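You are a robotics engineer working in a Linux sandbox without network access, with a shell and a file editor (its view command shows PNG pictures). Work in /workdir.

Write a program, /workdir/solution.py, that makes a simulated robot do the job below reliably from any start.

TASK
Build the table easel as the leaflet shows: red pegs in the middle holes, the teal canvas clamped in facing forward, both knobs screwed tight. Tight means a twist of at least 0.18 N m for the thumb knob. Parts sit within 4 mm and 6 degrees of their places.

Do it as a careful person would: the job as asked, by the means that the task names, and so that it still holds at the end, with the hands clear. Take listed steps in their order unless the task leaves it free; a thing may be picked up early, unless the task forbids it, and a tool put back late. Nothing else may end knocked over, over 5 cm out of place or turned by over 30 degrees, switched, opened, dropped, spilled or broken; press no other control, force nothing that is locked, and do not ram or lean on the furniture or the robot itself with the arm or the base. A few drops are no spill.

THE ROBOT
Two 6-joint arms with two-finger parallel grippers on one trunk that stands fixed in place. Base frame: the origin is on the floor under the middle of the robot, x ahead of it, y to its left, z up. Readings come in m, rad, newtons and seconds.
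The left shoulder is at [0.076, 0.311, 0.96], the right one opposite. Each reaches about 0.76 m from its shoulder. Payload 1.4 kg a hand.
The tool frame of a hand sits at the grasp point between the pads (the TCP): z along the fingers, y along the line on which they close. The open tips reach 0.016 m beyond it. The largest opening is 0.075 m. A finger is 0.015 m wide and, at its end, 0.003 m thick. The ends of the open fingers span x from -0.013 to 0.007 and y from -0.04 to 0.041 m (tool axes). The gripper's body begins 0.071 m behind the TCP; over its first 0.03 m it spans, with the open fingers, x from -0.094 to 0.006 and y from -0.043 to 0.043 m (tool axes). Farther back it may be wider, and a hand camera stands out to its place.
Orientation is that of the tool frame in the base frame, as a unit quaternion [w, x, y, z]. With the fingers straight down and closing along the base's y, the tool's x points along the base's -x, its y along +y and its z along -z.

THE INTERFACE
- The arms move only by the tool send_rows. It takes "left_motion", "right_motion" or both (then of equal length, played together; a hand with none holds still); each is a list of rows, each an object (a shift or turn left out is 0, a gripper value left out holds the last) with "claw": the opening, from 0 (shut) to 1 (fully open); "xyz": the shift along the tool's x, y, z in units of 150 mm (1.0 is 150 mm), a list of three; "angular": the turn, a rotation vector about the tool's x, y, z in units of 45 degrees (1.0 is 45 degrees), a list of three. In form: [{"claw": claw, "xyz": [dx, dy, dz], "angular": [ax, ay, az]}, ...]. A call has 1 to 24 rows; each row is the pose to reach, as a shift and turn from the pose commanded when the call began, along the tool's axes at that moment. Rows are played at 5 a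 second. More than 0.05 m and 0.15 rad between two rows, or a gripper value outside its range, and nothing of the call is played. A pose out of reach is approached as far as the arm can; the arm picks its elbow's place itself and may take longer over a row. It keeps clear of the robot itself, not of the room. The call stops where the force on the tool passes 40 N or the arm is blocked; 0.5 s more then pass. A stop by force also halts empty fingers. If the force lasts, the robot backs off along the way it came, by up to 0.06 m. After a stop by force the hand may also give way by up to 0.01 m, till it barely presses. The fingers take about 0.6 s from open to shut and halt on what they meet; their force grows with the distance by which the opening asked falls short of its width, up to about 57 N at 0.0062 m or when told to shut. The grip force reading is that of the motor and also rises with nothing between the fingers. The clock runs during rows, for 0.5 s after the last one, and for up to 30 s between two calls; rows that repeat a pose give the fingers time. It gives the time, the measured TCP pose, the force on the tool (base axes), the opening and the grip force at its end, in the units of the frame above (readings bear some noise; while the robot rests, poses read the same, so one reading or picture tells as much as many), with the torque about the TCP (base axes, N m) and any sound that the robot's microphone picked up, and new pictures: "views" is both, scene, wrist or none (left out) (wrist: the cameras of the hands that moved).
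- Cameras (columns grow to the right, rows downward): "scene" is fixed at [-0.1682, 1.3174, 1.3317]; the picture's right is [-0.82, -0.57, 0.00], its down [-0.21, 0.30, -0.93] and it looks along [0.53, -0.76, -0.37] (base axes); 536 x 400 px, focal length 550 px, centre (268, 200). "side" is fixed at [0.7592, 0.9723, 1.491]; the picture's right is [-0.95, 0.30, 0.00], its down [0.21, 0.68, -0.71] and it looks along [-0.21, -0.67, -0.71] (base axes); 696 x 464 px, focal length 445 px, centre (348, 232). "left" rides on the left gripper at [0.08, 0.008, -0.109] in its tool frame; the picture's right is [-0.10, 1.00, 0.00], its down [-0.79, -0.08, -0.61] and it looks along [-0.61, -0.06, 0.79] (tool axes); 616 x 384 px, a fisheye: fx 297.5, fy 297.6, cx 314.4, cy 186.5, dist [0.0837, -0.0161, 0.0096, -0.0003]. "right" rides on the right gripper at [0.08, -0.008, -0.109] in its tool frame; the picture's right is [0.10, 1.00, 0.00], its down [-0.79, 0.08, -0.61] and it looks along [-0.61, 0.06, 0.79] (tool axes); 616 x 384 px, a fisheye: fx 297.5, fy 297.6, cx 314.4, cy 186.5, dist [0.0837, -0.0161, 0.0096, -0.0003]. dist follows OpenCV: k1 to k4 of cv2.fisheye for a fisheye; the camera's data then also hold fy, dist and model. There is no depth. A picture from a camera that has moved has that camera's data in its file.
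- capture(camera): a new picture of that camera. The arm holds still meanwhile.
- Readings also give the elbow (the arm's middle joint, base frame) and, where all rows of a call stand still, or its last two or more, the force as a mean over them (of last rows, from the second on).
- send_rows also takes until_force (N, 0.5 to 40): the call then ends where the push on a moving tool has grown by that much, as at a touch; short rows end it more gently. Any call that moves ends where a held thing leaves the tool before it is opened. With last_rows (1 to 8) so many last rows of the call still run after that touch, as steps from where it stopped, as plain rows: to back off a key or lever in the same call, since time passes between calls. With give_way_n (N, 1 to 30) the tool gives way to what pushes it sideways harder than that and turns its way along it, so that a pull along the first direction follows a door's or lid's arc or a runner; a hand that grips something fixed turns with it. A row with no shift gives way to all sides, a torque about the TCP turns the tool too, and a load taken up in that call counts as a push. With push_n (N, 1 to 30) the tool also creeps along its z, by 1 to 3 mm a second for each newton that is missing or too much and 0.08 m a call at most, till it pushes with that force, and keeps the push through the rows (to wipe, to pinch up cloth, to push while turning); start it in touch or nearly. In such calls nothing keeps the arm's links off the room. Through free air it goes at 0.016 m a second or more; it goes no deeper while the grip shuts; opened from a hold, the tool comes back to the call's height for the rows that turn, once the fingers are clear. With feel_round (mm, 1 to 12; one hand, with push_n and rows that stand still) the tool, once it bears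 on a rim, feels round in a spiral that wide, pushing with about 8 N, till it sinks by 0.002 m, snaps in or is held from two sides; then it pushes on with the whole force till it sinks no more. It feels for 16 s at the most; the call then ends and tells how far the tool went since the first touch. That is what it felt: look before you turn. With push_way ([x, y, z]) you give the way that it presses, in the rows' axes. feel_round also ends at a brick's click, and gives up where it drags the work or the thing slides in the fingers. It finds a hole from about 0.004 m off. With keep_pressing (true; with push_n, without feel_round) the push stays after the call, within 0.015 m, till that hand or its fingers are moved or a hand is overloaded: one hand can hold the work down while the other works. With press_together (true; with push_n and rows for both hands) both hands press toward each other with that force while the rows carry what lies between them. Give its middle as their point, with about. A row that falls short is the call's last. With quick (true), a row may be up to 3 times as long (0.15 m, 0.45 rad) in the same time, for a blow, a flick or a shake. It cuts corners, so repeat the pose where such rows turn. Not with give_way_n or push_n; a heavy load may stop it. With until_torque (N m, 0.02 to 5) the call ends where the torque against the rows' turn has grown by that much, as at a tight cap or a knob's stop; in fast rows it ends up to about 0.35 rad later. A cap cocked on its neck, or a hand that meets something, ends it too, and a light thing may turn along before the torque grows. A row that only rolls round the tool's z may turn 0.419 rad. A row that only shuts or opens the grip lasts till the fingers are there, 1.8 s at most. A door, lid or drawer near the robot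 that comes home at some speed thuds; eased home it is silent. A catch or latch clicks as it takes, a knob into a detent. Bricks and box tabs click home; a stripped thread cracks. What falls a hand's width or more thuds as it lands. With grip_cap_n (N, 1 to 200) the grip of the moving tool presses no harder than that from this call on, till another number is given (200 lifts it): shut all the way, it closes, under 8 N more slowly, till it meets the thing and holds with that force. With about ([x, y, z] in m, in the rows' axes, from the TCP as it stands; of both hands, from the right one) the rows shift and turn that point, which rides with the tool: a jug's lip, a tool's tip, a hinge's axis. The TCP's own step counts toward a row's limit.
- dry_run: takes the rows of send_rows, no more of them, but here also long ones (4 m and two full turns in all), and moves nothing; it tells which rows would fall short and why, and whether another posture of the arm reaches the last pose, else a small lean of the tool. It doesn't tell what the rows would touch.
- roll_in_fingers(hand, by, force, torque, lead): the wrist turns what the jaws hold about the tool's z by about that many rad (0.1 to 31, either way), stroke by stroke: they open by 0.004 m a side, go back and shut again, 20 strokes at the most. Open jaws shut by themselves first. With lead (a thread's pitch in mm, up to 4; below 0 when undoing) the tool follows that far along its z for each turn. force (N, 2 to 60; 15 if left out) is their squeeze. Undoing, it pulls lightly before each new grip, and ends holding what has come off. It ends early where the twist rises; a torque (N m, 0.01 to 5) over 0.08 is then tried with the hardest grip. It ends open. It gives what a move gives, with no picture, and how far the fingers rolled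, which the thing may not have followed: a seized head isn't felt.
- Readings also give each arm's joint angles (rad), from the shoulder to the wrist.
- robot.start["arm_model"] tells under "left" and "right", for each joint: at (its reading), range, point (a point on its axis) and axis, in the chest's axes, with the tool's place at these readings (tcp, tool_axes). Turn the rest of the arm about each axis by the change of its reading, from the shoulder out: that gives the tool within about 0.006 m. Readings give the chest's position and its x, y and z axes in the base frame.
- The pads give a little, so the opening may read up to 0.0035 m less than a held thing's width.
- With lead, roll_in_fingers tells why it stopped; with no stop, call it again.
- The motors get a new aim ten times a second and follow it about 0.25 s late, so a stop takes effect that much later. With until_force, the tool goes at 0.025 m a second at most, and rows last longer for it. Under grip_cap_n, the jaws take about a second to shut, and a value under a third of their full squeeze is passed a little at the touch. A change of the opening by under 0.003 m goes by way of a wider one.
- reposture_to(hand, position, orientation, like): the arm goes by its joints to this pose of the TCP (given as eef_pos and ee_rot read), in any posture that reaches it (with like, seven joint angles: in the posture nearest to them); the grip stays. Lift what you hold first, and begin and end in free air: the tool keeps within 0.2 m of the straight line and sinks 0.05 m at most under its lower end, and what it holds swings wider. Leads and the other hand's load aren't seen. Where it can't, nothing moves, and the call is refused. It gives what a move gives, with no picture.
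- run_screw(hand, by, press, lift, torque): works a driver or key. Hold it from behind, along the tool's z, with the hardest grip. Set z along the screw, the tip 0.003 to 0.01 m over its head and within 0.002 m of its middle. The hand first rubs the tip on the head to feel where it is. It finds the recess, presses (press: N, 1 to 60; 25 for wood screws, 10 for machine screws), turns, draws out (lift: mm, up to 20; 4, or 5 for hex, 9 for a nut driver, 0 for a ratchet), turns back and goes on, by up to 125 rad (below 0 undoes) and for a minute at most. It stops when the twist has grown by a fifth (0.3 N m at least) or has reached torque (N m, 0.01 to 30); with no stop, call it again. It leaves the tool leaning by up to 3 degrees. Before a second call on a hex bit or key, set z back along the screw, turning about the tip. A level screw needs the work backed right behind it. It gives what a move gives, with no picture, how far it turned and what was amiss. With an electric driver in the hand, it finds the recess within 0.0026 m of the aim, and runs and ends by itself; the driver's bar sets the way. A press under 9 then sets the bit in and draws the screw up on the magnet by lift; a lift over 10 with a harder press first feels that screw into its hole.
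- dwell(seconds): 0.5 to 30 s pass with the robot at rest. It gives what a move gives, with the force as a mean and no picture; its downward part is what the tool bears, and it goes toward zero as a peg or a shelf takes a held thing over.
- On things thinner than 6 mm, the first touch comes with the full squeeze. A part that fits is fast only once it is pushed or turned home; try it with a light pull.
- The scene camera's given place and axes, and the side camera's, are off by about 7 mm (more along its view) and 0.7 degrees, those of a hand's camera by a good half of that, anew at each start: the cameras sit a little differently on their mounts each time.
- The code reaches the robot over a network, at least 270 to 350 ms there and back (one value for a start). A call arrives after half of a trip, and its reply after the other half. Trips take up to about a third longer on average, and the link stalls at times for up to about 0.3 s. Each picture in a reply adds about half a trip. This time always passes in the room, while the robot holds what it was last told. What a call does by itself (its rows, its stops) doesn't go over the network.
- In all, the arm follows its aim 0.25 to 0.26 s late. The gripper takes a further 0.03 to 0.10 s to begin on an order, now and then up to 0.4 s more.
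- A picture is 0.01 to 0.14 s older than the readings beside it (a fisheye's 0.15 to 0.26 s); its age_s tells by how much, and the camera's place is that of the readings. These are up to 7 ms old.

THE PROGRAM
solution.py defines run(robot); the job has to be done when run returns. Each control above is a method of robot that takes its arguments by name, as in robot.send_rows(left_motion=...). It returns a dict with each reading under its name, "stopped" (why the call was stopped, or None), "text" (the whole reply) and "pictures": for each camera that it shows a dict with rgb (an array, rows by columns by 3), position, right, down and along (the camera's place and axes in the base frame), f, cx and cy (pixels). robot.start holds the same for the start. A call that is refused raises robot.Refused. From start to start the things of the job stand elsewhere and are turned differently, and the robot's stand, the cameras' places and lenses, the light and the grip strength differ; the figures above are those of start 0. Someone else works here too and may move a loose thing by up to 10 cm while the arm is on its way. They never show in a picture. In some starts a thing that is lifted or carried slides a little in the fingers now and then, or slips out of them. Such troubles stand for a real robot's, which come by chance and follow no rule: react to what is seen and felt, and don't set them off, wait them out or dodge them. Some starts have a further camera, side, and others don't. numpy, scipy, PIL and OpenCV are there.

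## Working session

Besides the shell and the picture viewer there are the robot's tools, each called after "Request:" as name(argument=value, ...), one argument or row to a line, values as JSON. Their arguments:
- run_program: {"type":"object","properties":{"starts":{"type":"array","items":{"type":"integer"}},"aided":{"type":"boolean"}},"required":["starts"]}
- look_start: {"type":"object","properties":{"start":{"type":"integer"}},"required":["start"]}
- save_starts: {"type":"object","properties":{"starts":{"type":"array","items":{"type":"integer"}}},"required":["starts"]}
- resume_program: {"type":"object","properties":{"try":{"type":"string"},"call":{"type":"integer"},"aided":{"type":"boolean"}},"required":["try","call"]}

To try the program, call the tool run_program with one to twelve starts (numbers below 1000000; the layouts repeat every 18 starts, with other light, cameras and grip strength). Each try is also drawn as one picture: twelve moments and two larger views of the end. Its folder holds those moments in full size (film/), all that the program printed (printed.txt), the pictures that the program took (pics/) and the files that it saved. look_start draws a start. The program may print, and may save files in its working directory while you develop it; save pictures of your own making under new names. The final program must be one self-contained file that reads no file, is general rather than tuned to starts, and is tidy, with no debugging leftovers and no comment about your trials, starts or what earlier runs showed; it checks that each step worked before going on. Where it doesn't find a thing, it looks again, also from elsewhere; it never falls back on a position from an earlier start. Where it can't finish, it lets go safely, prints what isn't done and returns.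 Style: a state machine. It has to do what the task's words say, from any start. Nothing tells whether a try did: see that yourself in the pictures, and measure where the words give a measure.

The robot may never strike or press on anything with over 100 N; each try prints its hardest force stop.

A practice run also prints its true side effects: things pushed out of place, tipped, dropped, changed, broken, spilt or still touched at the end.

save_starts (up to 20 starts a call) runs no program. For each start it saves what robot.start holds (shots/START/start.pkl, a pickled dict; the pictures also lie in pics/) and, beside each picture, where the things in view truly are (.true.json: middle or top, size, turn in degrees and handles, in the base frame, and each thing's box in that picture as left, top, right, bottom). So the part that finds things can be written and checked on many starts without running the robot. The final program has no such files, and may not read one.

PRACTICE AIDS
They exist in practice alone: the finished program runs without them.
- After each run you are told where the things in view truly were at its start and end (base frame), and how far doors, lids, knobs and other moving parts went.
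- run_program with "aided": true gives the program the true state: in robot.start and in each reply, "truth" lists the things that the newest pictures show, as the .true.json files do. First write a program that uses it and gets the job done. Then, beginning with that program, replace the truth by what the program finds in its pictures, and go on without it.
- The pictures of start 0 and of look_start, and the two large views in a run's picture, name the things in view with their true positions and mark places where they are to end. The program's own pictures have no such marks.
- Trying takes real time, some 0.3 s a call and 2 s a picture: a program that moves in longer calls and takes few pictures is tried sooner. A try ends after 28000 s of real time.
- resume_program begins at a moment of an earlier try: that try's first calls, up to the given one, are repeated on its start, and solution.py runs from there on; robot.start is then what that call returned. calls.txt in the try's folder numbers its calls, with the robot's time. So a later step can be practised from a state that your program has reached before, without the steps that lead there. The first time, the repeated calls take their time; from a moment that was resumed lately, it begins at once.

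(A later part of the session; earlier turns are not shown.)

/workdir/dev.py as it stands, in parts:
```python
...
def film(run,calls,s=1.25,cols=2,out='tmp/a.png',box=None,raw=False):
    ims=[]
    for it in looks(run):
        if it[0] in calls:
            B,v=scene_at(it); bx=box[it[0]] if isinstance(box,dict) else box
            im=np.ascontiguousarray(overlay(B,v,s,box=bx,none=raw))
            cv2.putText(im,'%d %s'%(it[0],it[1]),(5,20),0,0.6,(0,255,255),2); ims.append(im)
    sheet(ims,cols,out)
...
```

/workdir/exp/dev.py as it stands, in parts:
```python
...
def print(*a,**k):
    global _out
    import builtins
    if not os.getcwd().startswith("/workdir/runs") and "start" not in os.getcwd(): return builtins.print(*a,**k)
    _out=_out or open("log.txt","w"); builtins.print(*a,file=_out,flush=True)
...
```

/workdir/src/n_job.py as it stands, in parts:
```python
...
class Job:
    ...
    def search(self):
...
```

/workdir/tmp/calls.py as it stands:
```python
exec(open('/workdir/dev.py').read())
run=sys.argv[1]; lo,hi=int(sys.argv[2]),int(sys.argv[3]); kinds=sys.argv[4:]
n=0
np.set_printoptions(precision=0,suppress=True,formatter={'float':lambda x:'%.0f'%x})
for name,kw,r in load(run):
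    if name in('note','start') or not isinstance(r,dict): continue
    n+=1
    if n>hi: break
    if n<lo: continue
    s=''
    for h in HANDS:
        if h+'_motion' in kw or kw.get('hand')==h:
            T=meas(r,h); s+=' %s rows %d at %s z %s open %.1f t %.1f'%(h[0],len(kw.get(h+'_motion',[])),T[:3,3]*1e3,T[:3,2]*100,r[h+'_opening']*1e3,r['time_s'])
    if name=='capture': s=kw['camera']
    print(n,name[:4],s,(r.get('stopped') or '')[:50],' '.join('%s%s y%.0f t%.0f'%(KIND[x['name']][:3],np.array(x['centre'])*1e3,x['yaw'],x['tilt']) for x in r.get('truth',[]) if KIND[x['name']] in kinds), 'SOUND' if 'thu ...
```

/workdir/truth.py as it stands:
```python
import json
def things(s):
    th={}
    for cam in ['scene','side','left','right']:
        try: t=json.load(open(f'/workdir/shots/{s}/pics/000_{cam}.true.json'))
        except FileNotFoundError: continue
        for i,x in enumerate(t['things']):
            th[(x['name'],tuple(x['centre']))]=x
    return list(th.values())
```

```bash
cd /workdir; cat src/c_parts.py; grep -n "" runs/026_start170/log.txt | sed -n '250,$p' | grep -v " look " | cut -c1-200 | head -60
```

```text
from b_shapes import *

# ---------------------------------------------------------------- the parts, in metres

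TABLE_Z = 0.74
LEAN = rad(12)
POST_X = 0.05
POST_LENGTH, STUD_END, MIDDLE_HOLE = 0.2455, 0.267, 0.070
MORTISE_DEPTH = 0.0378
CUP_X, CANVAS_X = 0.106, 0.076

# The top of the foot's cross bar, with z along the uprights and y to the back.
BAR = shift(0, -0.0132, 0.0548) @ turn(EX, -LEAN)
ON_SIDE = turn(EX, np.pi / 2)
BOTH = (-1, 1)

SHAPES = {
    "foot": Shape(
        [slab(0.028, 0.205, 0, 0.034, x=s * 0.099) for s in BOTH]
        + [slab(0.174, 0.030, 0.007, 0.027, y=0.0776), apply(BAR, slab(0.170, 0.038, -0.044, 0))],
        [(apply(BAR, oblong(0.0204, 0.0144, 0, s * POST_X)), BAR[:3, 2]) for s in BOTH]),
    "upright": Shape(
        [slab(0.020, 0.014, 0, 0.234),
         np.vstack([oblong(0.020, 0.014, 0.234), oblong(0.012, 0.0075, POST_LENGTH)]),
         turned((0.0026, POST_LENGTH), (0.0026, STUD_END - 0.003), (0.0008, STUD_END))],
        [(apply(shift(0, 0, MIDDLE_HOLE + k * 0.02) @ ON_SIDE, circle(0.0033, s * 0.007, sides=12)),
          -s * EY) for s in BOTH for k in (-1, 0, 1)]),
    "peg": Shape([turned((0.007, 0), (0.007, 0.016)),
                  turned((0.0015, -0.02), (0.0029, -0.016), (0.0029, 0))]),
    "ledge": Shape(
        [slab(0.262, 0.058, 0, 0.014), slab(0.152, 0.005, 0.014, 0.020, y=-0.020)],
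        [(oblong(0.0213, 0.015, 0.014, s * POST_X, 0.014), EZ) for s in BOTH]
        + [(circle(0.0165, 0.014, s * CUP_X, -0.001, 32), EZ) for s in BOTH]),
    "canvas": Shape([slab(2 * CANVAS_X, 0.016, 0, 0.102)]),
    "clamp": Shape(
        [slab(0.140, 0.048, 0.004, 0.017), slab(0.140, 0.005, 0, 0.004, y=-0.0215)],
        [(oblong(0.021, 0.015, 0.017, s * POST_X, 0.009), EZ) for s in BOTH]),
    "rail": Shape([slab(0.140, 0.022, 0, 0.012)],
                  [(circle(0.0036, 0.012, s * POST_X, 0, 12), EZ) for s in BOTH]),
    "knob": Shape([turned((0.0078, 0), (0.0078, 0.005)),
                   turned((0.0136, 0.005), (0.0136, 0.0175), (0.009, 0.0193), (0.003, 0.020))]),
    "cup": Shape([turned((0.0135, 0), (0.0157, 0.003), (0.0157, 0.013)),
                  turned((0.019, 0.013), (0.019, 0.028))], plain_above=0.02),
    "peg block": Shape([slab(0.084, 0.032, 0, 0.026)]),
    "canvas block": Shape([slab(0.176, 0.060, 0, 0.026)]),
    "leaflet": Shape([[(s * 0.21, y, z) for s in BOTH
                       for y, z in ((-0.0965, 0), (0.045, 0.265), (0.048, 0.263), (-0.093, 0))]]),
}
PAINTING = Shape([slab(0.1504, 0.0002, 0.0008, 0.1012, y=-0.008)])

# How each part lies on the table, and the turns about its z axis that leave it the same.
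LYING = {kind: np.eye(4) for kind in SHAPES}
LYING.update(upright=shift(0, 0, 0.007) @ ON_SIDE, peg=shift(0, 0, 0.007) @ ON_SIDE)
SYMMETRY = {"upright": 2, "rail": 2, "peg": 24, "knob": 24, "cup": 24}
SPINS = {kind: np.array([turn(EZ, 2 * np.pi * k / SYMMETRY.get(kind, 1))
                         for k in range(SYMMETRY.get(kind, 1))]) for kind in SHAPES}
ROUND = ("peg", "knob", "cup")


THREADED = ("ledge", "clamp", "rail")


class Place:
    """Where a part belongs, in the foot's frame. It goes in along its own -z, first meets the
    easel at the distance entry from there, and slides the distance drop by its own weight.
    A covered part lies under the ledge, where it can be pushed but not gripped."""

    def __init__(self, kind, x, y, z, entry, turned_by=np.eye(4)):
        self.kind, self.entry, self.drop = kind, entry, 0.004 * (kind == "cup")
        self.local = BAR @ shift(x, y, z - MORTISE_DEPTH) @ turned_by
        self.body, self.done, self.covered = None, False, False


def leaflet_steps():
    """The places in the leaflet's order, step by step."""
    shelf = MIDDLE_HOLE + 0.021
    return [[Place("upright", s * POST_X, 0, 0, MORTISE_DEPTH) for s in BOTH],
            [Place("peg", s * POST_X, -0.007, MIDDLE_HOLE, 0.020, ON_SIDE) for s in BOTH],
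            [Place("ledge", 0, -0.014, shelf - 0.014, STUD_END - shelf + 0.014)],
            [Place("canvas", 0, -0.016, shelf, 0.006)],
            [Place("clamp", 0, -0.009, shelf + 0.098, STUD_END - shelf - 0.098)],
            [Place("rail", 0, 0, POST_LENGTH, STUD_END - POST_LENGTH)],
            [Place("knob", s * POST_X, 0, POST_LENGTH + 0.012, STUD_END - POST_LENGTH - 0.012)
             for s in BOTH],
            [Place("cup", s * CUP_X, -0.015, shelf - 0.014, 0.014) for s in BOTH]]


SEATS = {step[0].kind: step[0].local for step in leaflet_steps()}


def overlap(kind, T):
    """How far a part at this pose on the foot would be sunk into the parts that bear or guide it."""
    middle = SHAPES[kind].middle
    x, y, z = apply(inv(SEATS[kind]) @ T, middle) - middle
    return max(-z, np.hypot(x, y) * (kind in THREADED))


# A finger by its cross-sections: level along the tool's z, thickness, back edge.
FINGER_LEVELS = ((0.0154, 0.0024, -0.0067), (-0.0117, 0.0073, -0.0266),
                 (-0.0494, 0.023, -0.084), (-0.063, 0.0231, -0.098))
FINGER_FRONT, FULL_OPENING = 0.006, 0.0749


def finger_shape(side):
    a, b, c, d = (np.array([(x, y, z) for x in (FINGER_FRONT, back) for y in (0, side * thick)])
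                  for z, thick, back in FINGER_LEVELS)
    return Shape([np.vstack([a, b]), np.vstack([b, c, d])], crease=np.pi)


FINGERS = {side: finger_shape(side) for side in BOTH}
PALM = Shape([box(-0.094, 0.007, -0.045, 0.045, -0.105, -0.067),
              turned((0.033, -0.20), (0.033, -0.105))[::2] + vec(-0.044, 0, 0)])
CAMERA = Shape([np.vstack([box(0.076, 0.088, -0.024, 0.024, -0.142, -0.093),
                           box(0.065, 0.103, -0.024, 0.024, -0.128, -0.109)]),
                box(-0.02, 0.07, -0.014, 0.014, -0.132, -0.110)])
TRUNK = Shape([box(-0.12, 0.155, -0.40, 0.40, 0.80, 0.95)])


@functools.cache
def jaws(opening):
    """Both fingers as one shape, at an opening in whole millimetres."""
    return Shape([solid.corners + s * opening / 2000 * EY
                  for s in BOTH for solid in FINGERS[s].solids], crease=np.pi)
250:   on easel peg 5 0.07 50
251:   on easel peg 10 0.08 60
252:   on easel peg 15 0.07 75
253:   on easel peg 20 0.07 86
254:   cand peg 0.22 0.02 8 [ 282.7  119.4  747.0] 0.0
255:   cand peg 0.22 0.01 21 [ 282.7  123.4  747.0] 180.0
256:   cand peg 0.21 0.07 4 [ 300.3  235.4  747.0] -12.0
257:   cand peg 0.21 0.03 4 [ 301.2  239.3  747.0] 168.0
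258:   cand peg 0.22 0.02 14 [ 282.1  119.5  747.0] -20.0
259:   cand peg 0.22 0.04 21 [ 283.4  123.2  747.0] 160.0
260:   cand peg 0.22 0.03 14 [ 282.4  119.4  747.0] -10.0
261:   cand peg 0.22 0.01 21 [ 283.1  123.3  747.0] 170.0
262:   cand peg 0.22 0.02 9 [ 283.1  119.4  747.0] 10.0
263:   cand peg 0.22 0.02 22 [ 282.4  123.3  747.0] -170.0
264:   cand peg 0.22 0.00 6 [ 283.4  119.5  747.0] 20.0
265:   cand peg 0.22 0.02 21 [ 282.1  123.2  747.0] -160.0
266:   cand peg 0.21 0.03 14 [ 299.7  235.7  747.0] -32.0
267:   cand peg 0.21 0.05 6 [ 301.8  239.1  747.0] 148.0
268:   cand peg 0.21 0.04 15 [ 300.0  235.5  747.0] -22.0
269:   cand peg 0.21 0.08 3 [ 301.5  239.2  747.0] 158.0
270:   cand peg 0.21 0.08 11 [ 300.7  235.4  747.0] -2.0
271:   cand peg 0.21 0.02 18 [ 300.8  239.4  747.0] 178.0
272:   cand peg 0.21 0.02 7 [ 301.0  235.4  747.0] 8.0
273:   cand peg 0.21 0.01 16 [ 300.5  239.3  747.0] -172.0
282:   on easel peg 0 0.06 66
283:   on easel peg 5 0.07 80
284:   on easel peg 10 0.07 97
285:   on easel peg 15 0.07 119
286:   on easel peg 20 0.08 135
287:   cand peg 0.51 0.48 14 [ 440.7  342.7  747.0] 180.0
288:   cand peg 0.51 0.39 13 [ 440.7  338.7  747.0] -0.0
289:  search peg True [ 440.8  340.6  747.0]  [([0.445, 0.339, 0.747], -175.0, 90)]
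290:== CHOOSE peg 3 call 223 t 527 cpu 56
291:== SWEEP peg 3 call 223 t 527 cpu 56
292:  far []
293:== CHOOSE peg 3 call 223 t 527 cpu 57
294:== FETCH peg 3 call 223 t 527 cpu 57
295:  fetch peg 0.93 False
296:== ARRANGE peg 3 call 223 t 527 cpu 57
297:   way 7 [ 405.1  354.2] -134 0 []
298:   way 24 [ 465.1  324.2] 56 0 []
299:   way 30 [ 390.1  414.2] 66 2 ['peg']
300:== CLEAR peg 3 call 223 t 527 cpu 70
301:  clear peg []
302:Trouble while trying to move a part out of the way: the peg is in the way and cannot be moved
303:   at clear:3665
304:== RECOVER peg 3 call 223 t 527 cpu 71
305:== CHOOSE peg 3 call 223 t 527 cpu 71
306:== FETCH peg 3 call 223 t 527 cpu 71
307:  fetch peg 0.93 False
308:== ARRANGE peg 3 call 223 t 527 cpu 72
309:   way 7 [ 405.1  354.2] -134 0 []
310:   way 24 [ 465.1  324.2] 56 0 []
311:   way 9 [ 435.1  369.2] -154 0 []
312:   way 28 [ 375.1  369.2] 76 2 ['peg']
313:== CLEAR peg 3 call 223 t 527 cpu 86
314:  clear peg []
315:Trouble while trying to move a part out of the way: the peg is in the way and cannot be moved
316:   at clear:3665
317:== RECOVER peg 3 call 223 t 527 cpu 86
```

```bash
cd /workdir; cat src/i_stand.py
```

```text
from h_plans import *

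# ---------------------------------------------------------------- where the easel should stand

STAND_STEP, STAND_TURN = 0.015, rad(10)
RADII, YAWS = np.arange(0.24, 0.80, 0.02), np.arange(37) * STAND_TURN


def stands_before(arm):
    """Poses of the foot straight ahead of the arm, at each of the radii and yaws."""
    x, y, _ = arm_base(arm.hand)
    return np.array([flat(x + r, y, TABLE_Z, yaw) for r in RADII for yaw in YAWS])


def stand_index(arm, x, y, yaw):
    """Where among those radii and yaws a stand lies, as the arm sees it."""
    dx, dy = x - arm_base(arm.hand)[0], y - arm_base(arm.hand)[1]
    return [(np.hypot(dx, dy) - RADII[0]) / 0.02, (yaw - np.arctan2(dy, dx)) % (2 * np.pi) / STAND_TURN]


class Reach:
    """How well each arm reaches a place of the easel with its tools, wherever the easel stands.
    An arm's zone is the room that has to stay free for picking the part up."""

    def __init__(self, tools, zones):
        self.zones = zones
        self.tables = {arm: np.maximum(fitting_worth(arm, its, stands_before(arm)), -0.2).reshape(len(RADII), -1)
                       for arm, its in tools.items() if its}

    def at(self, stands):
        worth = np.full(stands.x.shape, -0.2)
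        for arm, table in self.tables.items():
            index = stand_index(arm, stands.x, stands.y, stands.yaw)
            blocked = stands.touching(self.zones[arm]) if self.zones.get(arm) else 0
            worth = np.maximum(worth, ndimage.map_coordinates(table, index, order=1, cval=-0.2) - 0.5 * blocked)
        return worth.ravel()


def hold_room(arm, easel, feet, tools):
    """For each pose of the foot and each of these tools on it, the room that is left to the arm:
    in its joints, and between its links and the easel, which is given as (shape, pose on the foot)."""
    Q, spare = arm.solve(feet[:, None] @ tools)
    room = np.clip(0.2 * (spare - 0.07), -FAR, FAR)
    near = room > -FAR
    T = feet[np.nonzero(near)[0]]
    balls = (link_balls(*arm.links(Q[near])[1:]) - T[:, None, :3, 3]) @ T[:, :3, :3]
    for shape, local in easel:
        gaps = shape.gap(apply(inv(local), balls), 2 * LINK_RADIUS).min(1) - LINK_RADIUS
        room[near] = np.minimum(room[near], gaps - 0.011)
    return room


def easel_parts(belief, foot):
    return [(b.shape, inv(foot.pose) @ b.pose) for b in belief.bodies if b is foot or b.parent is foot]


class Stands:
    """A lattice of poses of the easel on the table, with the cheapest way to slide it to each."""

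    def __init__(self, planner, foot):
        belief, (x, y), yaw = planner.belief, foot.pose[:2, 3], yaw_of(foot.pose)
        axes = [at + STAND_STEP * np.arange(min(round((low - at) / STAND_STEP), 0),
                                            max(round((high - at) / STAND_STEP), 0) + 1)
                for at, low, high in ((x, 0.30, 0.62), (y, -0.1, 0.55))]
        self.x, self.y, self.yaw = np.meshgrid(*axes, yaw + np.arange(36) * STAND_TURN, indexing="ij")
        self.start = np.argmin(np.hypot(self.x - x, self.y - y) + np.abs(self.yaw - yaw))
        self.easel = easel_parts(belief, foot)
        points = np.vstack([apply(local, shape.probes) for shape, local in self.easel])
        self.points, self.tall = thinned(points[:, :2]), thinned(points[points[:, 2] > 0.04, :2])
        self.others = [b for b in belief.bodies if b is not foot and b.parent is None]
        fixed, loose = (self.clearance(placed_as(b for b in self.others if (b.kind in FIXED) == which),
                                       self.x, self.y, self.yaw) for which in (True, False))
        ends = self.placed(oblong(0.226, 0.205, 0)[:, :2], self.x, self.y, self.yaw)
        self.overhang = belief.table.depth(np.stack([*ends, np.full(ends[0].shape, TABLE_Z)], -1)).max(-1)
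        self.room = np.minimum(fixed, loose)
        toll = (1 + 6 * np.clip(1 - self.room / 0.025, 0, 1) ** 2 + 40 * (loose < 0.005)
                + 60 * np.maximum(self.overhang, 0))
        allowed = ((fixed > min(0.008, fixed.flat[self.start] - 0.003))
                   & (self.overhang < max(0.04, self.overhang.flat[self.start] + 0.005)))
        holds = self.holds(belief.arms.values(), planner.picks(foot, foot.pose, ignored=planner.movable(foot)))
        toll += 3 / (1 + holds.sum(-1)) + 4 * (1 - holds.max(-1))
        self.planner, self.foot, self.firm = planner, foot, (holds > 0.9).sum(-1).ravel() > 1
        self.steps = self.graph(toll, allowed, holds)

    @staticmethod
    def placed(points, x, y, yaw):
        cos, sin = np.cos(yaw)[..., None], np.sin(yaw)[..., None]
        return (x[..., None] + cos * points[:, 0] - sin * points[:, 1],
                y[..., None] + sin * points[:, 0] + cos * points[:, 1])

    def clearance(self, placed, x, y, yaw, tall=False):
        grid, points = clearance_map(placed), self.tall if tall else self.points
        return np.array([clearance_at(grid, *self.placed(points, *row)).min(-1) for row in zip(x, y, yaw)])

    def touching(self, placed):
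        """At which stands the easel comes near these placed shapes."""
        return np.minimum(*(self.clearance([(shape, T) for shape, T in placed if (lowest(shape, T[None]) > 0.045) == tall],
                                           self.x, self.y, self.yaw, tall) for tall in (False, True))) < 0.012

    def hand_is_free(self, grasps):
        """For each stand and each of these grasps, whether the hand is clear of what may not be moved."""
        hand = np.vstack([shape.probes for shape in (jaws(50), PALM, CAMERA)])
        free = np.ones(self.x.shape + (len(grasps),), bool)
        for shape, T in placed_as(b for b in self.others if b.kind in FIXED) + [(TRUNK, np.eye(4))]:
            grid, heights = clearance_map([(shape, T)]), apply(T, shape.corners)[:, 2] - TABLE_Z
            near = clearance_at(grid, self.x, self.y) < 0.3
            for k, grasp in enumerate(grasps):
                points = apply(grasp.T, hand)
                level = (points[:, 2] > heights.min() - 0.012) & (points[:, 2] < heights.max() + 0.012)
                points = thinned(points[level, :2], 0.025)
                gaps = clearance_at(grid, *self.placed(points, self.x[near], self.y[near], self.yaw[near]))
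                free[near, k] &= gaps.min(-1, initial=FAR) > 0.018
        return free

    def holds(self, arms, picks):
        """For each stand, how easy, from 0 to 1, each of the holds on the foot is there. Where the
        easel stands now, these picks are to be had."""
        standing = shift(0, 0, TABLE_Z)
        easel = [(shape, standing @ local) for shape, local in self.easel]
        grasps = [g for g in GRASPS["foot"] if hand_gaps(
            np.array(pick_path(standing)) @ g.T, opening_for(g.width, 0.007), easel, True).min() > 0.003]
        free, holds = self.hand_is_free(grasps), []
        for arm in arms:
            tables = hold_room(arm, self.easel, stands_before(arm), np.array([g.T for g in grasps]))
            index = stand_index(arm, self.x, self.y, self.yaw)
            for k, grasp in enumerate(grasps):
                room = ndimage.map_coordinates(tables[:, k].reshape(len(RADII), -1), index, order=1, cval=-FAR)
                holds.append(np.clip((room - 0.003) / 0.012, 0, 1) * free[..., k])
                holds[-1].flat[self.start] = any(pick.arm is arm and pick.grasp is grasp for pick in picks)
        return np.stack(holds, -1)

    def graph(self, toll, allowed, holds):
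        """The steps between neighbouring stands that can be made with one hold, and their costs."""
        index = np.arange(toll.size).reshape(toll.shape)
        holds, easy = (np.packbits(holds > least, -1).reshape(toll.size, -1) for least in (0, 0.6))
        edges = []
        for step in itertools.product((-1, 0, 1), repeat=3):
            a, b = index.ravel(), np.roll(index, step, (0, 1, 2)).ravel()
            length = np.hypot(np.hypot(self.x.flat[a] - self.x.flat[b], self.y.flat[a] - self.y.flat[b]),
                              0.12 * STAND_TURN * step[2])
            use = allowed.flat[a] & allowed.flat[b] & (length < 0.05) & (a != b) & (holds[a] & holds[b]).any(1)
            cost = length * ((toll.flat[a] + toll.flat[b]) / 2 + 8 * ~(easy[a] & easy[b]).any(1))
            edges.append((a[use], b[use], cost[use]))
        a, b, cost = map(np.concatenate, zip(*edges))
        return sparse.csr_matrix((cost, (a, b)), (toll.size,) * 2)

    def ways(self, reaches, shunned, keep_out):
        """The ways to stands that suit the first of the places to come; first those that suit
        the longest run of them. Stands near the shunned poses or the placed shapes are left out,
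        and so are those that on a closer look no hold gets to."""
        x, y, yaw = self.x.ravel(), self.y.ravel(), self.yaw.ravel()
        worth = np.array([reach.at(self) for reach in reaches])
        run = np.cumprod(np.clip(worth / 0.55, 0, 1), axis=0)
        merit = (3 * run[0] + 0.6 * (run * worth).sum(0) - 1.2 * np.abs(y - 0.15)
                 - 50 * np.maximum(self.overhang.ravel() + 0.005, 0)
                 - 40 * np.maximum(0.02 - self.room.ravel(), 0))
        merit[(worth[0] < 0.3) | (self.overhang.ravel() > 0.02)] = -np.inf
        merit[self.touching(keep_out).ravel()] = -np.inf
        for _ in range(30):
            for T in shunned:
                merit[(np.hypot(x - T[0, 3], y - T[1, 3]) < 0.035) & (np.abs(wrap(yaw - yaw_of(T))) < 0.3)] = -np.inf
            cost, before = dijkstra(self.steps, indices=self.start, return_predecessors=True)
            nodes = [int(np.argmax(merit - 0.5 * cost))]
            if not np.isfinite(merit[nodes[0]] - cost[nodes[0]]):
                return
            while nodes[0] != self.start:
                nodes.insert(0, before[nodes[0]])
            way = np.column_stack([x[nodes], y[nodes], np.unwrap(yaw[nodes])])
            way[1:-1] += (way[:-2] - 2 * way[1:-1] + way[2:]) / 4 * self.firm[nodes[1:-1], None]
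            way = [flat(a, b, TABLE_Z, c) for a, b, c in way]
            rest = way_left(self.planner, self.foot, way)
            if rest:
                self.steps.data[self.steps.indices == nodes[-rest]] = np.inf
            else:
                shunned = way[-1:]
                yield way

    def in_the_way(self, way):
        """The loose parts that the easel would run into."""
        x, y, yaw = np.array([[(T[0, 3], T[1, 3], yaw_of(T))] for T in way[1:] + way[-1:]]).transpose(2, 0, 1)
        return [body for body in self.others
                if body.kind not in FIXED and self.clearance(placed_as([body]), x, y, yaw).min() < 0.004]


def sliding_hold(planner, foot, path, ignored=()):
    """The hold on the foot that takes it farthest along the path, and how many poses that is;
    None if there is none."""
    rest = planner.belief.placed([foot, *ignored])
    easel, path, found = easel_parts(planner.belief, foot), np.array(path), []
    for hold in planner.picks(foot, path[0], ignored=ignored):
        gaps = Room(hold.arm, hold.opening(0.007), rest).gaps(hold.arm.solve(path @ hold.T)[0], True)
        room = hold_room(hold.arm, easel, path, hold.T[None])[:, 0]
        count = int(np.cumprod(((room > 0) & (gaps > 0.008))[1:]).sum()) + 1
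        if count > 1:
            comfort = hold.worth + min(80 * room[1:count].min(), 0.8)
            found.append((count * (1 + (count == len(path))) + 4 * comfort, hold, count))
    return max(found, key=lambda item: item[0])[1:] if found else None


def way_left(planner, foot, way):
    """How many steps remain when hold after hold has taken the foot as far along the way as it
    can, with the loose parts moved aside."""
    while len(way) > 1 and (found := sliding_hold(planner, foot, way, planner.movable(foot))):
        way = way[found[1] - 1:]
    return len(way) - 1
```

```bash
cd /workdir; cat src/l_screwing.py; grep -n "Trouble\|^== F\|^== T\|^== SE" runs/026_start172/log.txt | tail -40 | cut -c1-170
```

```text
from k_fitting import *

# ---------------------------------------------------------------- screwing a knob on

ROLLS = rad(np.arange(0, 720, 6))
KNOB_WIDTH, KNOB_OPENING, PITCH = 0.0275, 0.042, 0.001
TWIST = 0.25
SHORTEST_STROKE = rad(45)


class Stroke:
    """A turn of the hand about a knob's axis, clockwise from the first angle to the last."""

    def __init__(self, arm, tool, first, last):
        self.arm, self.tool, self.first, self.last = arm, tool, first, last
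        self.length = last - first
        self.worth = min(self.length, 3.2) * (1 - 2.5 * norm(apply(tool, WRIST_IN_TOOL)[:2]))

    def tool_at(self, angle):
        return turn(EZ, -angle) @ self.tool

    def angle_now(self, axis):
        middle = (self.first + self.last) / 2
        return middle + wrap(-yaw_of(inv(axis) @ self.arm.tool() @ inv(self.tool)) - middle)

    def postures(self, axis, first, last):
        angles = np.linspace(first, last, 3 + int(abs(last - first) / 0.15))
        return self.arm.solve(np.array([axis @ self.tool_at(a) for a in angles]))[0]


def longest_stroke(room, axes, tool, least_spare):
    """The longest turn that the arm can make with this tool pose on a knob at each of these poses."""
    spins, good = np.array([turn(EZ, -a) for a in ROLLS[:len(ROLLS) // 2]]), True
    for axis in axes:
        Q, spare = room.arm.solve(axis @ spins @ tool)
        good = good & (spare > least_spare)
        if good.any():
            good[good] = room.gaps(Q[good]) > 0.003
    runs, count = ndimage.label(np.tile(good, 2))
    run = ROLLS[runs == 1 + np.argmax(np.bincount(runs)[1:])] if count else np.zeros(1)
    return Stroke(room.arm, tool, run[0], run[-1])


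class Screwing(Fitting):
    """Sets a knob on its stud and turns it, stroke by stroke, until it is tight."""

    stroke = None

    def stroke_with(self, arm, tool, depths, least_spare=0.08):
        room = Room(arm, KNOB_OPENING, self.belief.placed([self.body]))
        return longest_stroke(room, [self.axis_at(depth) for depth in depths], tool, least_spare)

    def best_stroke(self):
        return max((self.stroke_with(arm, grasp.T, (0.036, 0.006, 0.0))
                    for arm in self.hands.arms.values() for grasp in GRASPS["knob"]),
                   key=lambda stroke: stroke.worth)

    def choose_spin(self):
        for spare in (0.28, 0.18, 0.08):
            self.stroke = self.stroke_with(self.arm, inv(self.body.local), (self.place.entry + HOVER, 0.004), spare)
            if self.stroke.length > rad(55):
                break
        if self.stroke.length < rad(20):
            raise Trouble("the knob cannot be turned on its stud as it is held")
        self.spin = turn(EZ, -self.stroke.first)

    def clear_stroke(self):
        """Keep the watching arm out of the turning hand's way."""
        Q = self.stroke.postures(self.axis_at(self.depth()), self.stroke.first, self.stroke.last)
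        if Room(self.arm, KNOB_OPENING, [], other=self.hands.other(self.arm)).gaps(Q).min() < 0.015:
            self.hands.park(self.hands.other(self.arm))
            self.watcher = None

    def install(self):
        """Set the held knob on its stud and give it a first turn, so that the thread takes."""
        self.approach()
        self.enter()
        self.advance(0.002, 0.6, 0.003, 2)
        self.clear_stroke()
        self.turn_knob(self.depth(), 0.12)
        self.release()

    def turn_knob(self, depth, speed):
        """One stroke with the knob in the jaws. Tells how far it went and whether the twist ended it."""
        stroke, axis = self.stroke, self.axis_at(depth - 0.0015)
        first, stopped = stroke.angle_now(axis), False
        try:
            self.hands.follow(self.arm, stroke.postures(axis, first, stroke.last), speed, until_torque=TWIST)
        except Stopped as stop:
            if "torque" not in str(stop):
                raise
            stopped = True
        return stroke.angle_now(axis) - first, stopped

    def tighten(self):
        """Turn the knob on its stud until it rests on the rail and twice resists the full twist."""
        hands, knob, way = self.hands, self.body, self.axes()[:, 2]
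        self.stroke = stroke = self.best_stroke()
        if stroke.length < SHORTEST_STROKE:
            raise Unsuited("no hand has room to turn the knob")
        self.arm = arm = stroke.arm
        print("  stroke", arm.hand, np.degrees([stroke.first, stroke.last, np.arccos(-stroke.tool[2, 2])]))  #D
        self.clear_stroke()
        hands.go(arm, self.axis_at(self.depth() + 0.03) @ stroke.tool_at(stroke.first), opening=KNOB_OPENING)
        self.see_knob()
        hands.hover(arm, self.axis_at(self.depth() + 0.012) @ stroke.tool_at(stroke.first))
        stops = 0
        for count in range(int(12 * 2 * np.pi / stroke.length)):
            if count % 3 == 0 or stops:
                self.see_knob()
            depth = self.depth()
            hands.close_on(knob, arm, inv(knob.pose) @ self.axis_at(depth) @ stroke.tool_at(stroke.first), KNOB_WIDTH)
            try:
                turned_by, stopped = self.turn_knob(depth, 0.14 if depth > 0.0015 else 0.09)
            finally:
                hands.relax(arm)
                hands.jaws_to(arm, KNOB_OPENING)
            knob.local = off(knob.local, -min(turned_by / (2 * np.pi) * PITCH, max(depth, 0)))
            self.belief.loosen(knob, (0, 0, 0.0003, 0, 0, 0), knob.pose)
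            self.belief.loosen(self.foot, BUMPED * (2 if stopped else 0.5))
            print("  turned %.0f" % np.degrees(turned_by), stopped, "depth %.1f" % (depth * 1e3), tr(hands.robot.last, "knob"))  #D
            stops = stops + 1 if stopped else 0
            if stops > 1 and turned_by < rad(40) or stops > 3:
                break
            axis = self.axis_at(self.depth())
            hands.follow(arm, stroke.postures(axis, stroke.angle_now(axis), stroke.first), 0.2)
        self.see_knob()
        hands.line(arm, moved(arm.tool(), 0.035 * way))
        if stops < 2:
            raise Trouble("the knob turns on and on without getting tight")
        if self.depth() > 0.002:
            raise Trouble(f"the knob sticks {self.depth() * 1000:.0f} mm above the rail")

    def see_knob(self):
        fit = self.hands.look(self.arm, self.body)
        if fit.lines > 10 and fit.quality < NO_FIT:
            self.hands.lose(self.body, "is not on its stud")
335:== FETCH ledge 4 call 269 t 577 cpu 61
344:== FIT ledge 4 call 277 t 594 cpu 62
388:== FETCH canvas 5 call 314 t 673 cpu 65
397:== FIT canvas 5 call 327 t 716 cpu 73
422:== FETCH clamp 6 call 347 t 753 cpu 76
431:== FIT clamp 6 call 357 t 780 cpu 78
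494:== FETCH rail 7 call 413 t 894 cpu 86
507:== FETCH rail 7 call 431 t 938 cpu 89
516:== FIT rail 7 call 441 t 961 cpu 90
550:== FETCH knob 8 call 465 t 1006 cpu 92
556:Trouble while trying to pick up the next part: the knob has been moved
561:== FETCH knob 8 call 469 t 1019 cpu 93
567:Trouble while trying to pick up the next part: the knob has been moved
572:== FETCH knob 8 call 471 t 1022 cpu 94
583:== FIT knob 8 call 479 t 1036 cpu 95
602:== TIGHTEN knob 8 call 499 t 1077 cpu 97
680:== FETCH knob 9 call 641 t 1420 cpu 99
756:== FETCH knob 9 call 722 t 1584 cpu 114
770:== FETCH knob 9 call 742 t 1635 cpu 117
779:== FIT knob 9 call 750 t 1650 cpu 117
796:== SEARCH knob 9 call 774 t 1712 cpu 124
832:Trouble while trying to look for a thing that is not where it was: the knob is nowhere to be seen
837:== TIGHTEN knob 9 call 810 t 1819 cpu 136
840:Trouble while trying to screw a knob tight: the knob is not on its stud
844:== SEARCH knob 9 call 814 t 1833 cpu 137
870:Trouble while trying to look for a thing that is not where it was: the knob is nowhere to be seen
875:== TIGHTEN knob 9 call 848 t 1936 cpu 150
878:Trouble while trying to screw a knob tight: the knob is not on its stud
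882:== SEARCH knob 9 call 850 t 1942 cpu 150
908:Trouble while trying to look for a thing that is not where it was: the knob is nowhere to be seen
913:== TIGHTEN knob 9 call 887 t 2058 cpu 165
916:Trouble while trying to screw a knob tight: the knob is not on its stud
920:== SEARCH knob 9 call 889 t 2064 cpu 165
941:Trouble while trying to look for a thing that is not where it was: the knob is nowhere to be seen
946:== TIGHTEN knob 9 call 926 t 2171 cpu 178
949:Trouble while trying to screw a knob tight: the knob is not on its stud
953:== SEARCH knob 9 call 928 t 2177 cpu 179
974:Trouble while trying to look for a thing that is not where it was: the knob is nowhere to be seen
979:== TIGHTEN knob 9 call 967 t 2298 cpu 194
982:Trouble while trying to screw a knob tight: the knob is not on its stud
```

```bash
cd /workdir; sed -n '770,798p' runs/026_start172/log.txt | cut -c1-220; export OMP_NUM_THREADS=1 OPENBLAS_NUM_THREADS=1; PYTHONPATH=$PYTHONPATH:/workdir python3 tmp/calls.py runs/026_start172 757 775 knob | cut -c1-250;  cat > tmp/v1.py <<'E'
from dev import *
film('runs/026_start172',range(755,775),s=1.0,cols=3)
E
PYTHONPATH=$PYTHONPATH:/workdir python3 tmp/v1.py
```

```text
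== FETCH knob 9 call 742 t 1635 cpu 117
  fetch knob 0.96 False
  take knob 1.04 left 11 skew 0 
  look l 744 can 0.98/87 cup 0.72/26 kno 0.91/23
  look l 746 can 0.93/108 cup 0.50/24 kno 0.95/10
  grip miss [   0.5    1.1   -0.5    0.0    0.1    0.1]
  opening 27.0
  look l 750 can 0.97/102 cup 0.55/25 kno 0.88/27
  in hand change [  -0.8   -0.1   -0.7    0.0    0.3   -0.0]
== FIT knob 9 call 750 t 1650 cpu 117
  look l 753 lea 0.59/63 upr 0.60/34 cla 0.93/19 rai 0.89/118 kno 0.61/39 kno 0.96/26
  look r 756 upr 0.84/38 upr 0.80/50 cla 0.78/98 rai 0.88/88 kno 0.99/22 kno 0.73/10
  look l 758 lea 0.54/37 upr 0.87/5 upr 0.65/39 cla 0.90/32 rai 0.93/135 kno 0.73/33 kno 0.92/26
  look r 759 upr 0.93/39 upr 0.81/50 cla 0.78/98 rai 0.89/87 kno 0.97/22 kno 0.71/17
lined [  -0.2   -0.1    6.8    0.1    0.4   -0.5] bias [  -0.1    0.5    0.9   -1.1    3.0    2.7]
 in [  -1.5   -0.2    5.4   -0.0    0.3   -0.1]
 adv 5.5 [  -1.0   -0.1    5.4    0.1    0.3   -0.4]
  look l 762 lea 0.62/14 upr 0.86/18 upr 0.85/30 cla 0.86/38 rai 0.91/134 kno 0.90/34 kno 0.89/27
  look r 763 upr 0.88/39 upr 0.86/45 cla 0.82/92 rai 0.89/87 kno 0.98/23 kno 0.72/16
seen [  -1.4   -0.1    6.0    0.2    0.9   -0.5] [([0.405, 0.368, 1.025], 32.0, 12), ([0.455, 0.281, 1.019], -68.0, 12)]
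  entered knob 0 [  -1.1    0.8]
 adv 3.0 [  -1.6   -0.4    5.2    0.1    0.5   -0.3]
 adv 2.2 [  -0.5   -0.3    5.2    0.0   -0.0   -0.2]
  look l 774 lea 0.62/35 upr 0.92/21 cla 0.88/37 rai 0.95/35 kno 0.00/36
released [  -0.1    0.1   73.8    0.0    0.0 -132.0] [([0.04, 0.171, 0.056], 90.0, 180), ([0.454, 0.28, 1.018], -67.0, 13)] [([0.461, 0.341, 0.769], 120.0, 0)]
== CHOOSE knob 9 call 774 t 1712 cpu 124
== SEARCH knob 9 call 774 t 1712 cpu 124
  look l 776 foo 0.88/97 lea 0.81/99 led 0.95/35 upr 0.75/12 can 0.91/18 cla 0.77/57 rai 0.97/66 kno 0.00/35
  look l 779 foo 0.92/107 lea 0.78/44 led 0.91/45 upr 0.91/11 upr 0.82/19 can 0.87/25 cla 0.78/54 rai 0.90/56 kno 0.00/37
757 send  l rows 10 at [400 358 1041] z [25 83 -49] open 27.0 t 1673.5  kno[403 368 1035] y32 t12 kno[454 281 1018] y-68 t13 
758 capt left  kno[403 368 1035] y32 t12 kno[454 281 1018] y-68 t13 
759 capt right  kno[403 368 1035] y32 t12 kno[454 281 1018] y-68 t13 
760 send  l rows 11 at [402 358 1031] z [25 84 -49] open 27.0 t 1677.6  kno[405 368 1025] y33 t12 kno[455 281 1019] y-68 t12 
761 send  l rows 7 at [402 358 1031] z [26 84 -49] open 27.0 t 1679.8  kno[405 368 1025] y32 t12 kno[455 281 1019] y-68 t12 
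762 capt left  kno[405 368 1025] y32 t12 kno[455 281 1019] y-68 t12 
763 capt right  kno[405 368 1025] y32 t12 kno[455 281 1019] y-68 t12 
764 send  l rows 7 at [403 359 1031] z [25 84 -48] open 27.0 t 1683.1  kno[406 369 1025] y33 t12 kno[455 282 1019] y-68 t12 
765 send  l rows 7 at [403 359 1031] z [25 84 -47] open 27.0 t 1685.3  kno[406 369 1025] y33 t12 kno[455 282 1019] y-68 t12 
766 send  l rows 16 at [235 572 1096] z [27 44 -86] open 27.0 t 1692.6  kno[234 584 1083] y12 t20 kno[454 280 1018] y-67 t13 
767 send  r rows 24 at [457 -484 1065] z [63 -33 -71] open 75.0 t 1698.2  kno[234 584 1083] y12 t20 kno[454 280 1018] y-67 t13 
768 send  r rows 8 at [236 -572 1096] z [28 -44 -85] open 75.0 t 1700.6  kno[234 584 1083] y12 t20 kno[454 280 1018] y-67 t13 
769 send  l rows 24 at [389 366 1099] z [55 -60 -59] open 27.0 t 1706.2  kno[393 362 1091] y-99 t11 kno[454 280 1018] y-67 t13 
770 send  l rows 1 at [389 366 1099] z [55 -59 -59] open 27.0 t 1707.2  kno[393 362 1091] y-99 t11 kno[454 280 1018] y-67 t13 
771 send  l rows 2 at [389 366 1099] z [55 -59 -59] open 27.0 t 1708.4  kno[393 362 1091] y-99 t11 kno[454 280 1018] y-67 t13 
772 send  l rows 2 at [389 366 1100] z [55 -59 -59] open 52.8 t 1709.8  kno[153 99 64] y30 t30 kno[454 280 1018] y-67 t13 SOUND
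773 send  l rows 8 at [377 394 1061] z [55 -59 -59] open 52.8 t 1712.3  kno[40 171 56] y90 t180 kno[454 280 1018] y-67 t13 
774 capt left  kno[40 171 56] y90 t180 kno[454 280 1018] y-67 t13 
775 send  l rows 21 at [393 420 1018] z [62 -47 -63] open 74.9 t 1718.1  kno[40 171 56] y90 t180 kno[454 280 1018] y-67 t13 
```

View /workdir/tmp/a.png

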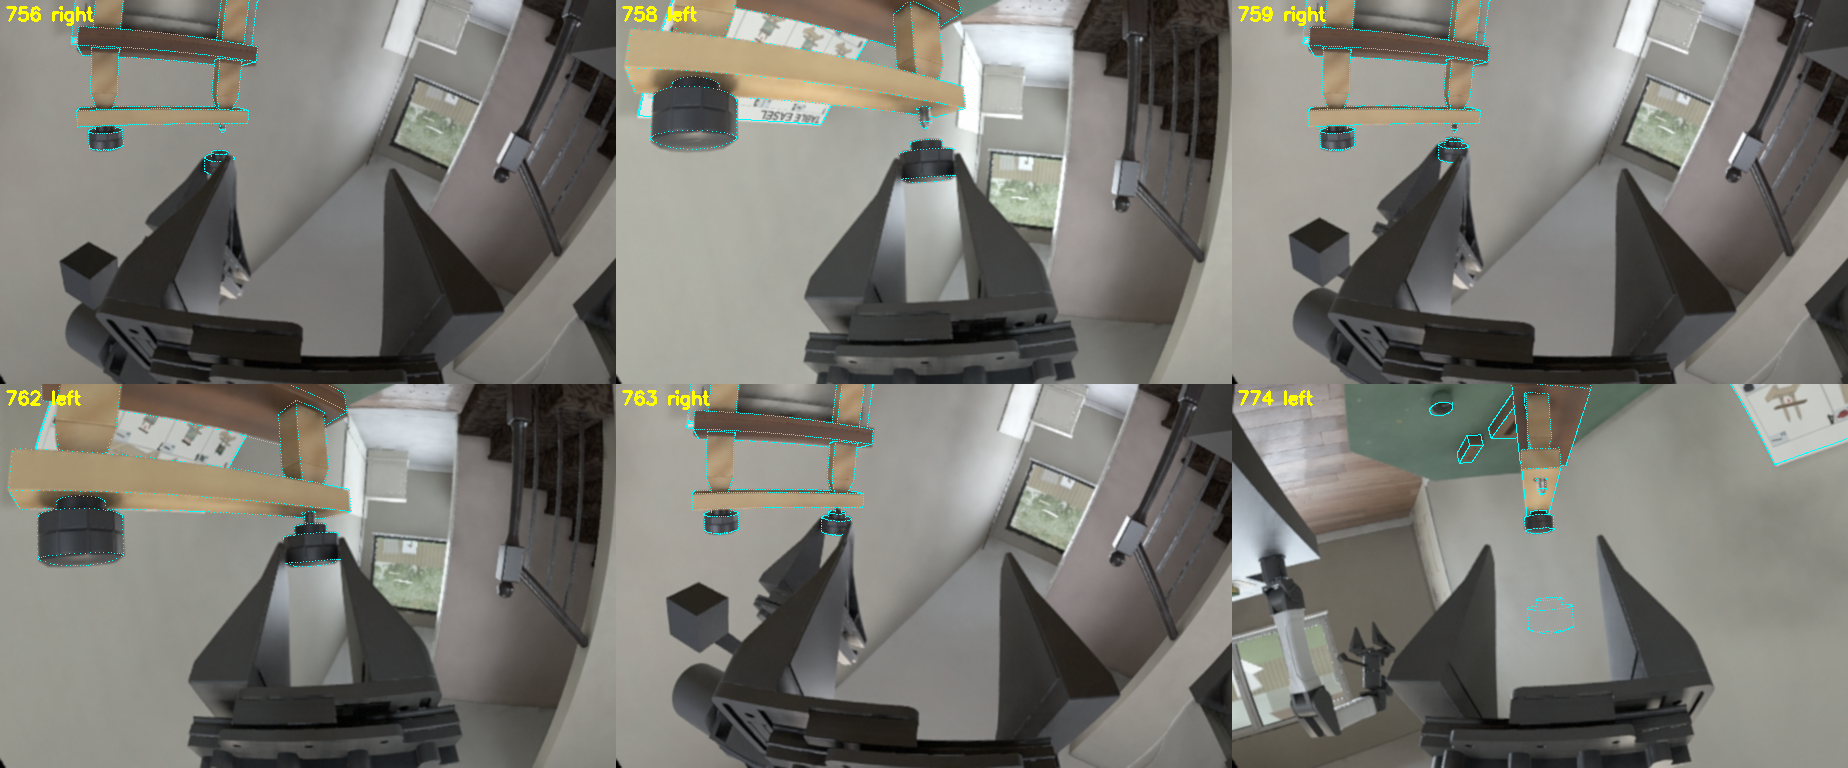

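```bash
cd /workdir; python3 - <<'E'
import re,glob,numpy as np
out={}
for f in glob.glob('runs/02[3-6]_*/log.txt'):
    kind=None; ent=False
    for l in open(f):
        if l.startswith('=='): kind=l.split()[2]; ent=False
        if l.startswith('seen'):
            v=[float(x) for x in re.search(r'\[(.*?)\]',l).group(1).split()]
            out.setdefault(kind,[]).append((round(float(np.hypot(v[0],v[1])),1),v[2],f[5:17]))
for k,v in out.items(): print(k,len(v),sorted(v)[-7:])
E
grep -n "Trouble" runs/026_start160/log.txt | cut -c1-150;  grep -n "Trouble" runs/026_start158/log.txt | cut -c1-150
```

```text
upright 167 [(2.6, -0.5, '023_start135'), (2.6, 1.0, '023_start136'), (3.1, -0.3, '025_start151'), (3.6, -1.0, '026_start174'), (4.5, 0.0, '026_start160'), (21.6, 29.7, '025_start147'), (24.6, 25.8, '023_start138')]
peg 174 [(5.4, 4.7, '023_start139'), (5.5, 3.2, '023_start139'), (5.6, 0.6, '025_start146'), (8.1, -4.3, '023_start134'), (15.5, 4.4, '026_start170'), (16.4, 1.5, '026_start170'), (18.7, 3.3, '026_start170')]
ledge 112 [(4.1, 168.9, '025_start146'), (4.2, 121.6, '023_start132'), (4.2, 150.3, '023_start135'), (4.2, 168.4, '026_start158'), (4.8, 169.5, '026_start158'), (4.9, 169.2, '024_start132'), (6.1, 168.2, '026_start158')]
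canvas 54 [(3.0, 0.7, '026_start162'), (3.1, 0.6, '023_start135'), (4.4, 0.6, '026_start172'), (4.9, 3.0, '026_start160'), (5.0, 0.4, '025_start151'), (5.1, 1.6, '025_start145'), (6.1, 4.8, '026_start158')]
clamp 71 [(1.9, 38.2, '023_start137'), (1.9, 39.9, '025_start146'), (2.0, -1.8, '025_start143'), (2.3, -1.1, '026_start159'), (2.4, 36.3, '026_start158'), (4.8, 52.5, '025_start157'), (6.5, 50.9, '023_start131')]
rail 62 [(2.0, 0.3, '026_start160'), (2.0, 0.4, '023_start140'), (2.3, -0.7, '026_start168'), (2.3, 7.3, '025_start144'), (2.3, 9.7, '026_start165'), (2.4, 0.0, '025_start147'), (3.4, 0.5, '025_start158')]
knob 61 [(1.9, 5.7, '025_start155'), (2.1, 7.1, '026_start161'), (2.6, 7.8, '025_start145'), (2.8, 6.6, '026_start168'), (2.9, 6.1, '023_start135'), (3.5, 7.5, '025_start158'), (4.0, 6.8, '025_start158')]
cup 115 [(4.3, 0.9, '023_start138'), (4.3, 9.3, '025_start142'), (4.6, 0.5, '023_start139'), (5.5, 1.5, '025_start142'), (5.8, 0.4, '023_start139'), (5.9, 0.4, '023_start131'), (6.1, 0.9, '023_start132')]
357:Trouble while trying to put the held part into its place: the arm fell short of its way
424:Trouble while trying to put the held part into its place: the canvas does not sit in the fingers as it did
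430:Trouble while trying to put the held part into its place: the canvas does not sit in the fingers as it did
436:Trouble while trying to put the held part into its place: the canvas does not sit in the fingers as it did
442:Trouble while trying to put the held part into its place: the canvas does not sit in the fingers as it did
504:Trouble while trying to put the held part into its place: the canvas stays 9 mm beside its way in
715:Trouble while trying to pick up the next part: no hand reaches the knob
725:Trouble while trying to pick up the next part: no hand reaches the knob
735:Trouble while trying to pick up the next part: no hand reaches the knob
745:Trouble while trying to pick up the next part: no hand reaches the knob
755:Trouble while trying to pick up the next part: no hand reaches the knob
765:Trouble while trying to pick up the next part: no hand reaches the knob
775:Trouble while trying to pick up the next part: no hand reaches the knob
785:Trouble while trying to pick up the next part: no hand reaches the knob
290:Trouble while trying to pick up the next part: the upright has been moved
479:Trouble while trying to put the held part into its place: the ledge stays 8 mm beside its way in
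559:Trouble while trying to put the held part into its place: the ledge does not go into its place
703:Trouble while trying to push a block back to where it stood: stopped in row 13 (left hand): the force on the tool passed its limit at 40 N (the re
1157:Trouble while trying to slide the easel to where the hands can work on it: the jaws are empty: the foot has slipped out
1229:Trouble while trying to slide the easel to where the hands can work on it: the jaws are empty: the foot has slipped out
1269:Trouble while trying to slide the easel to where the hands can work on it: the jaws are empty: the foot has slipped out
1301:Trouble while trying to slide the easel to where the hands can work on it: the jaws are empty: the foot has slipped out
```

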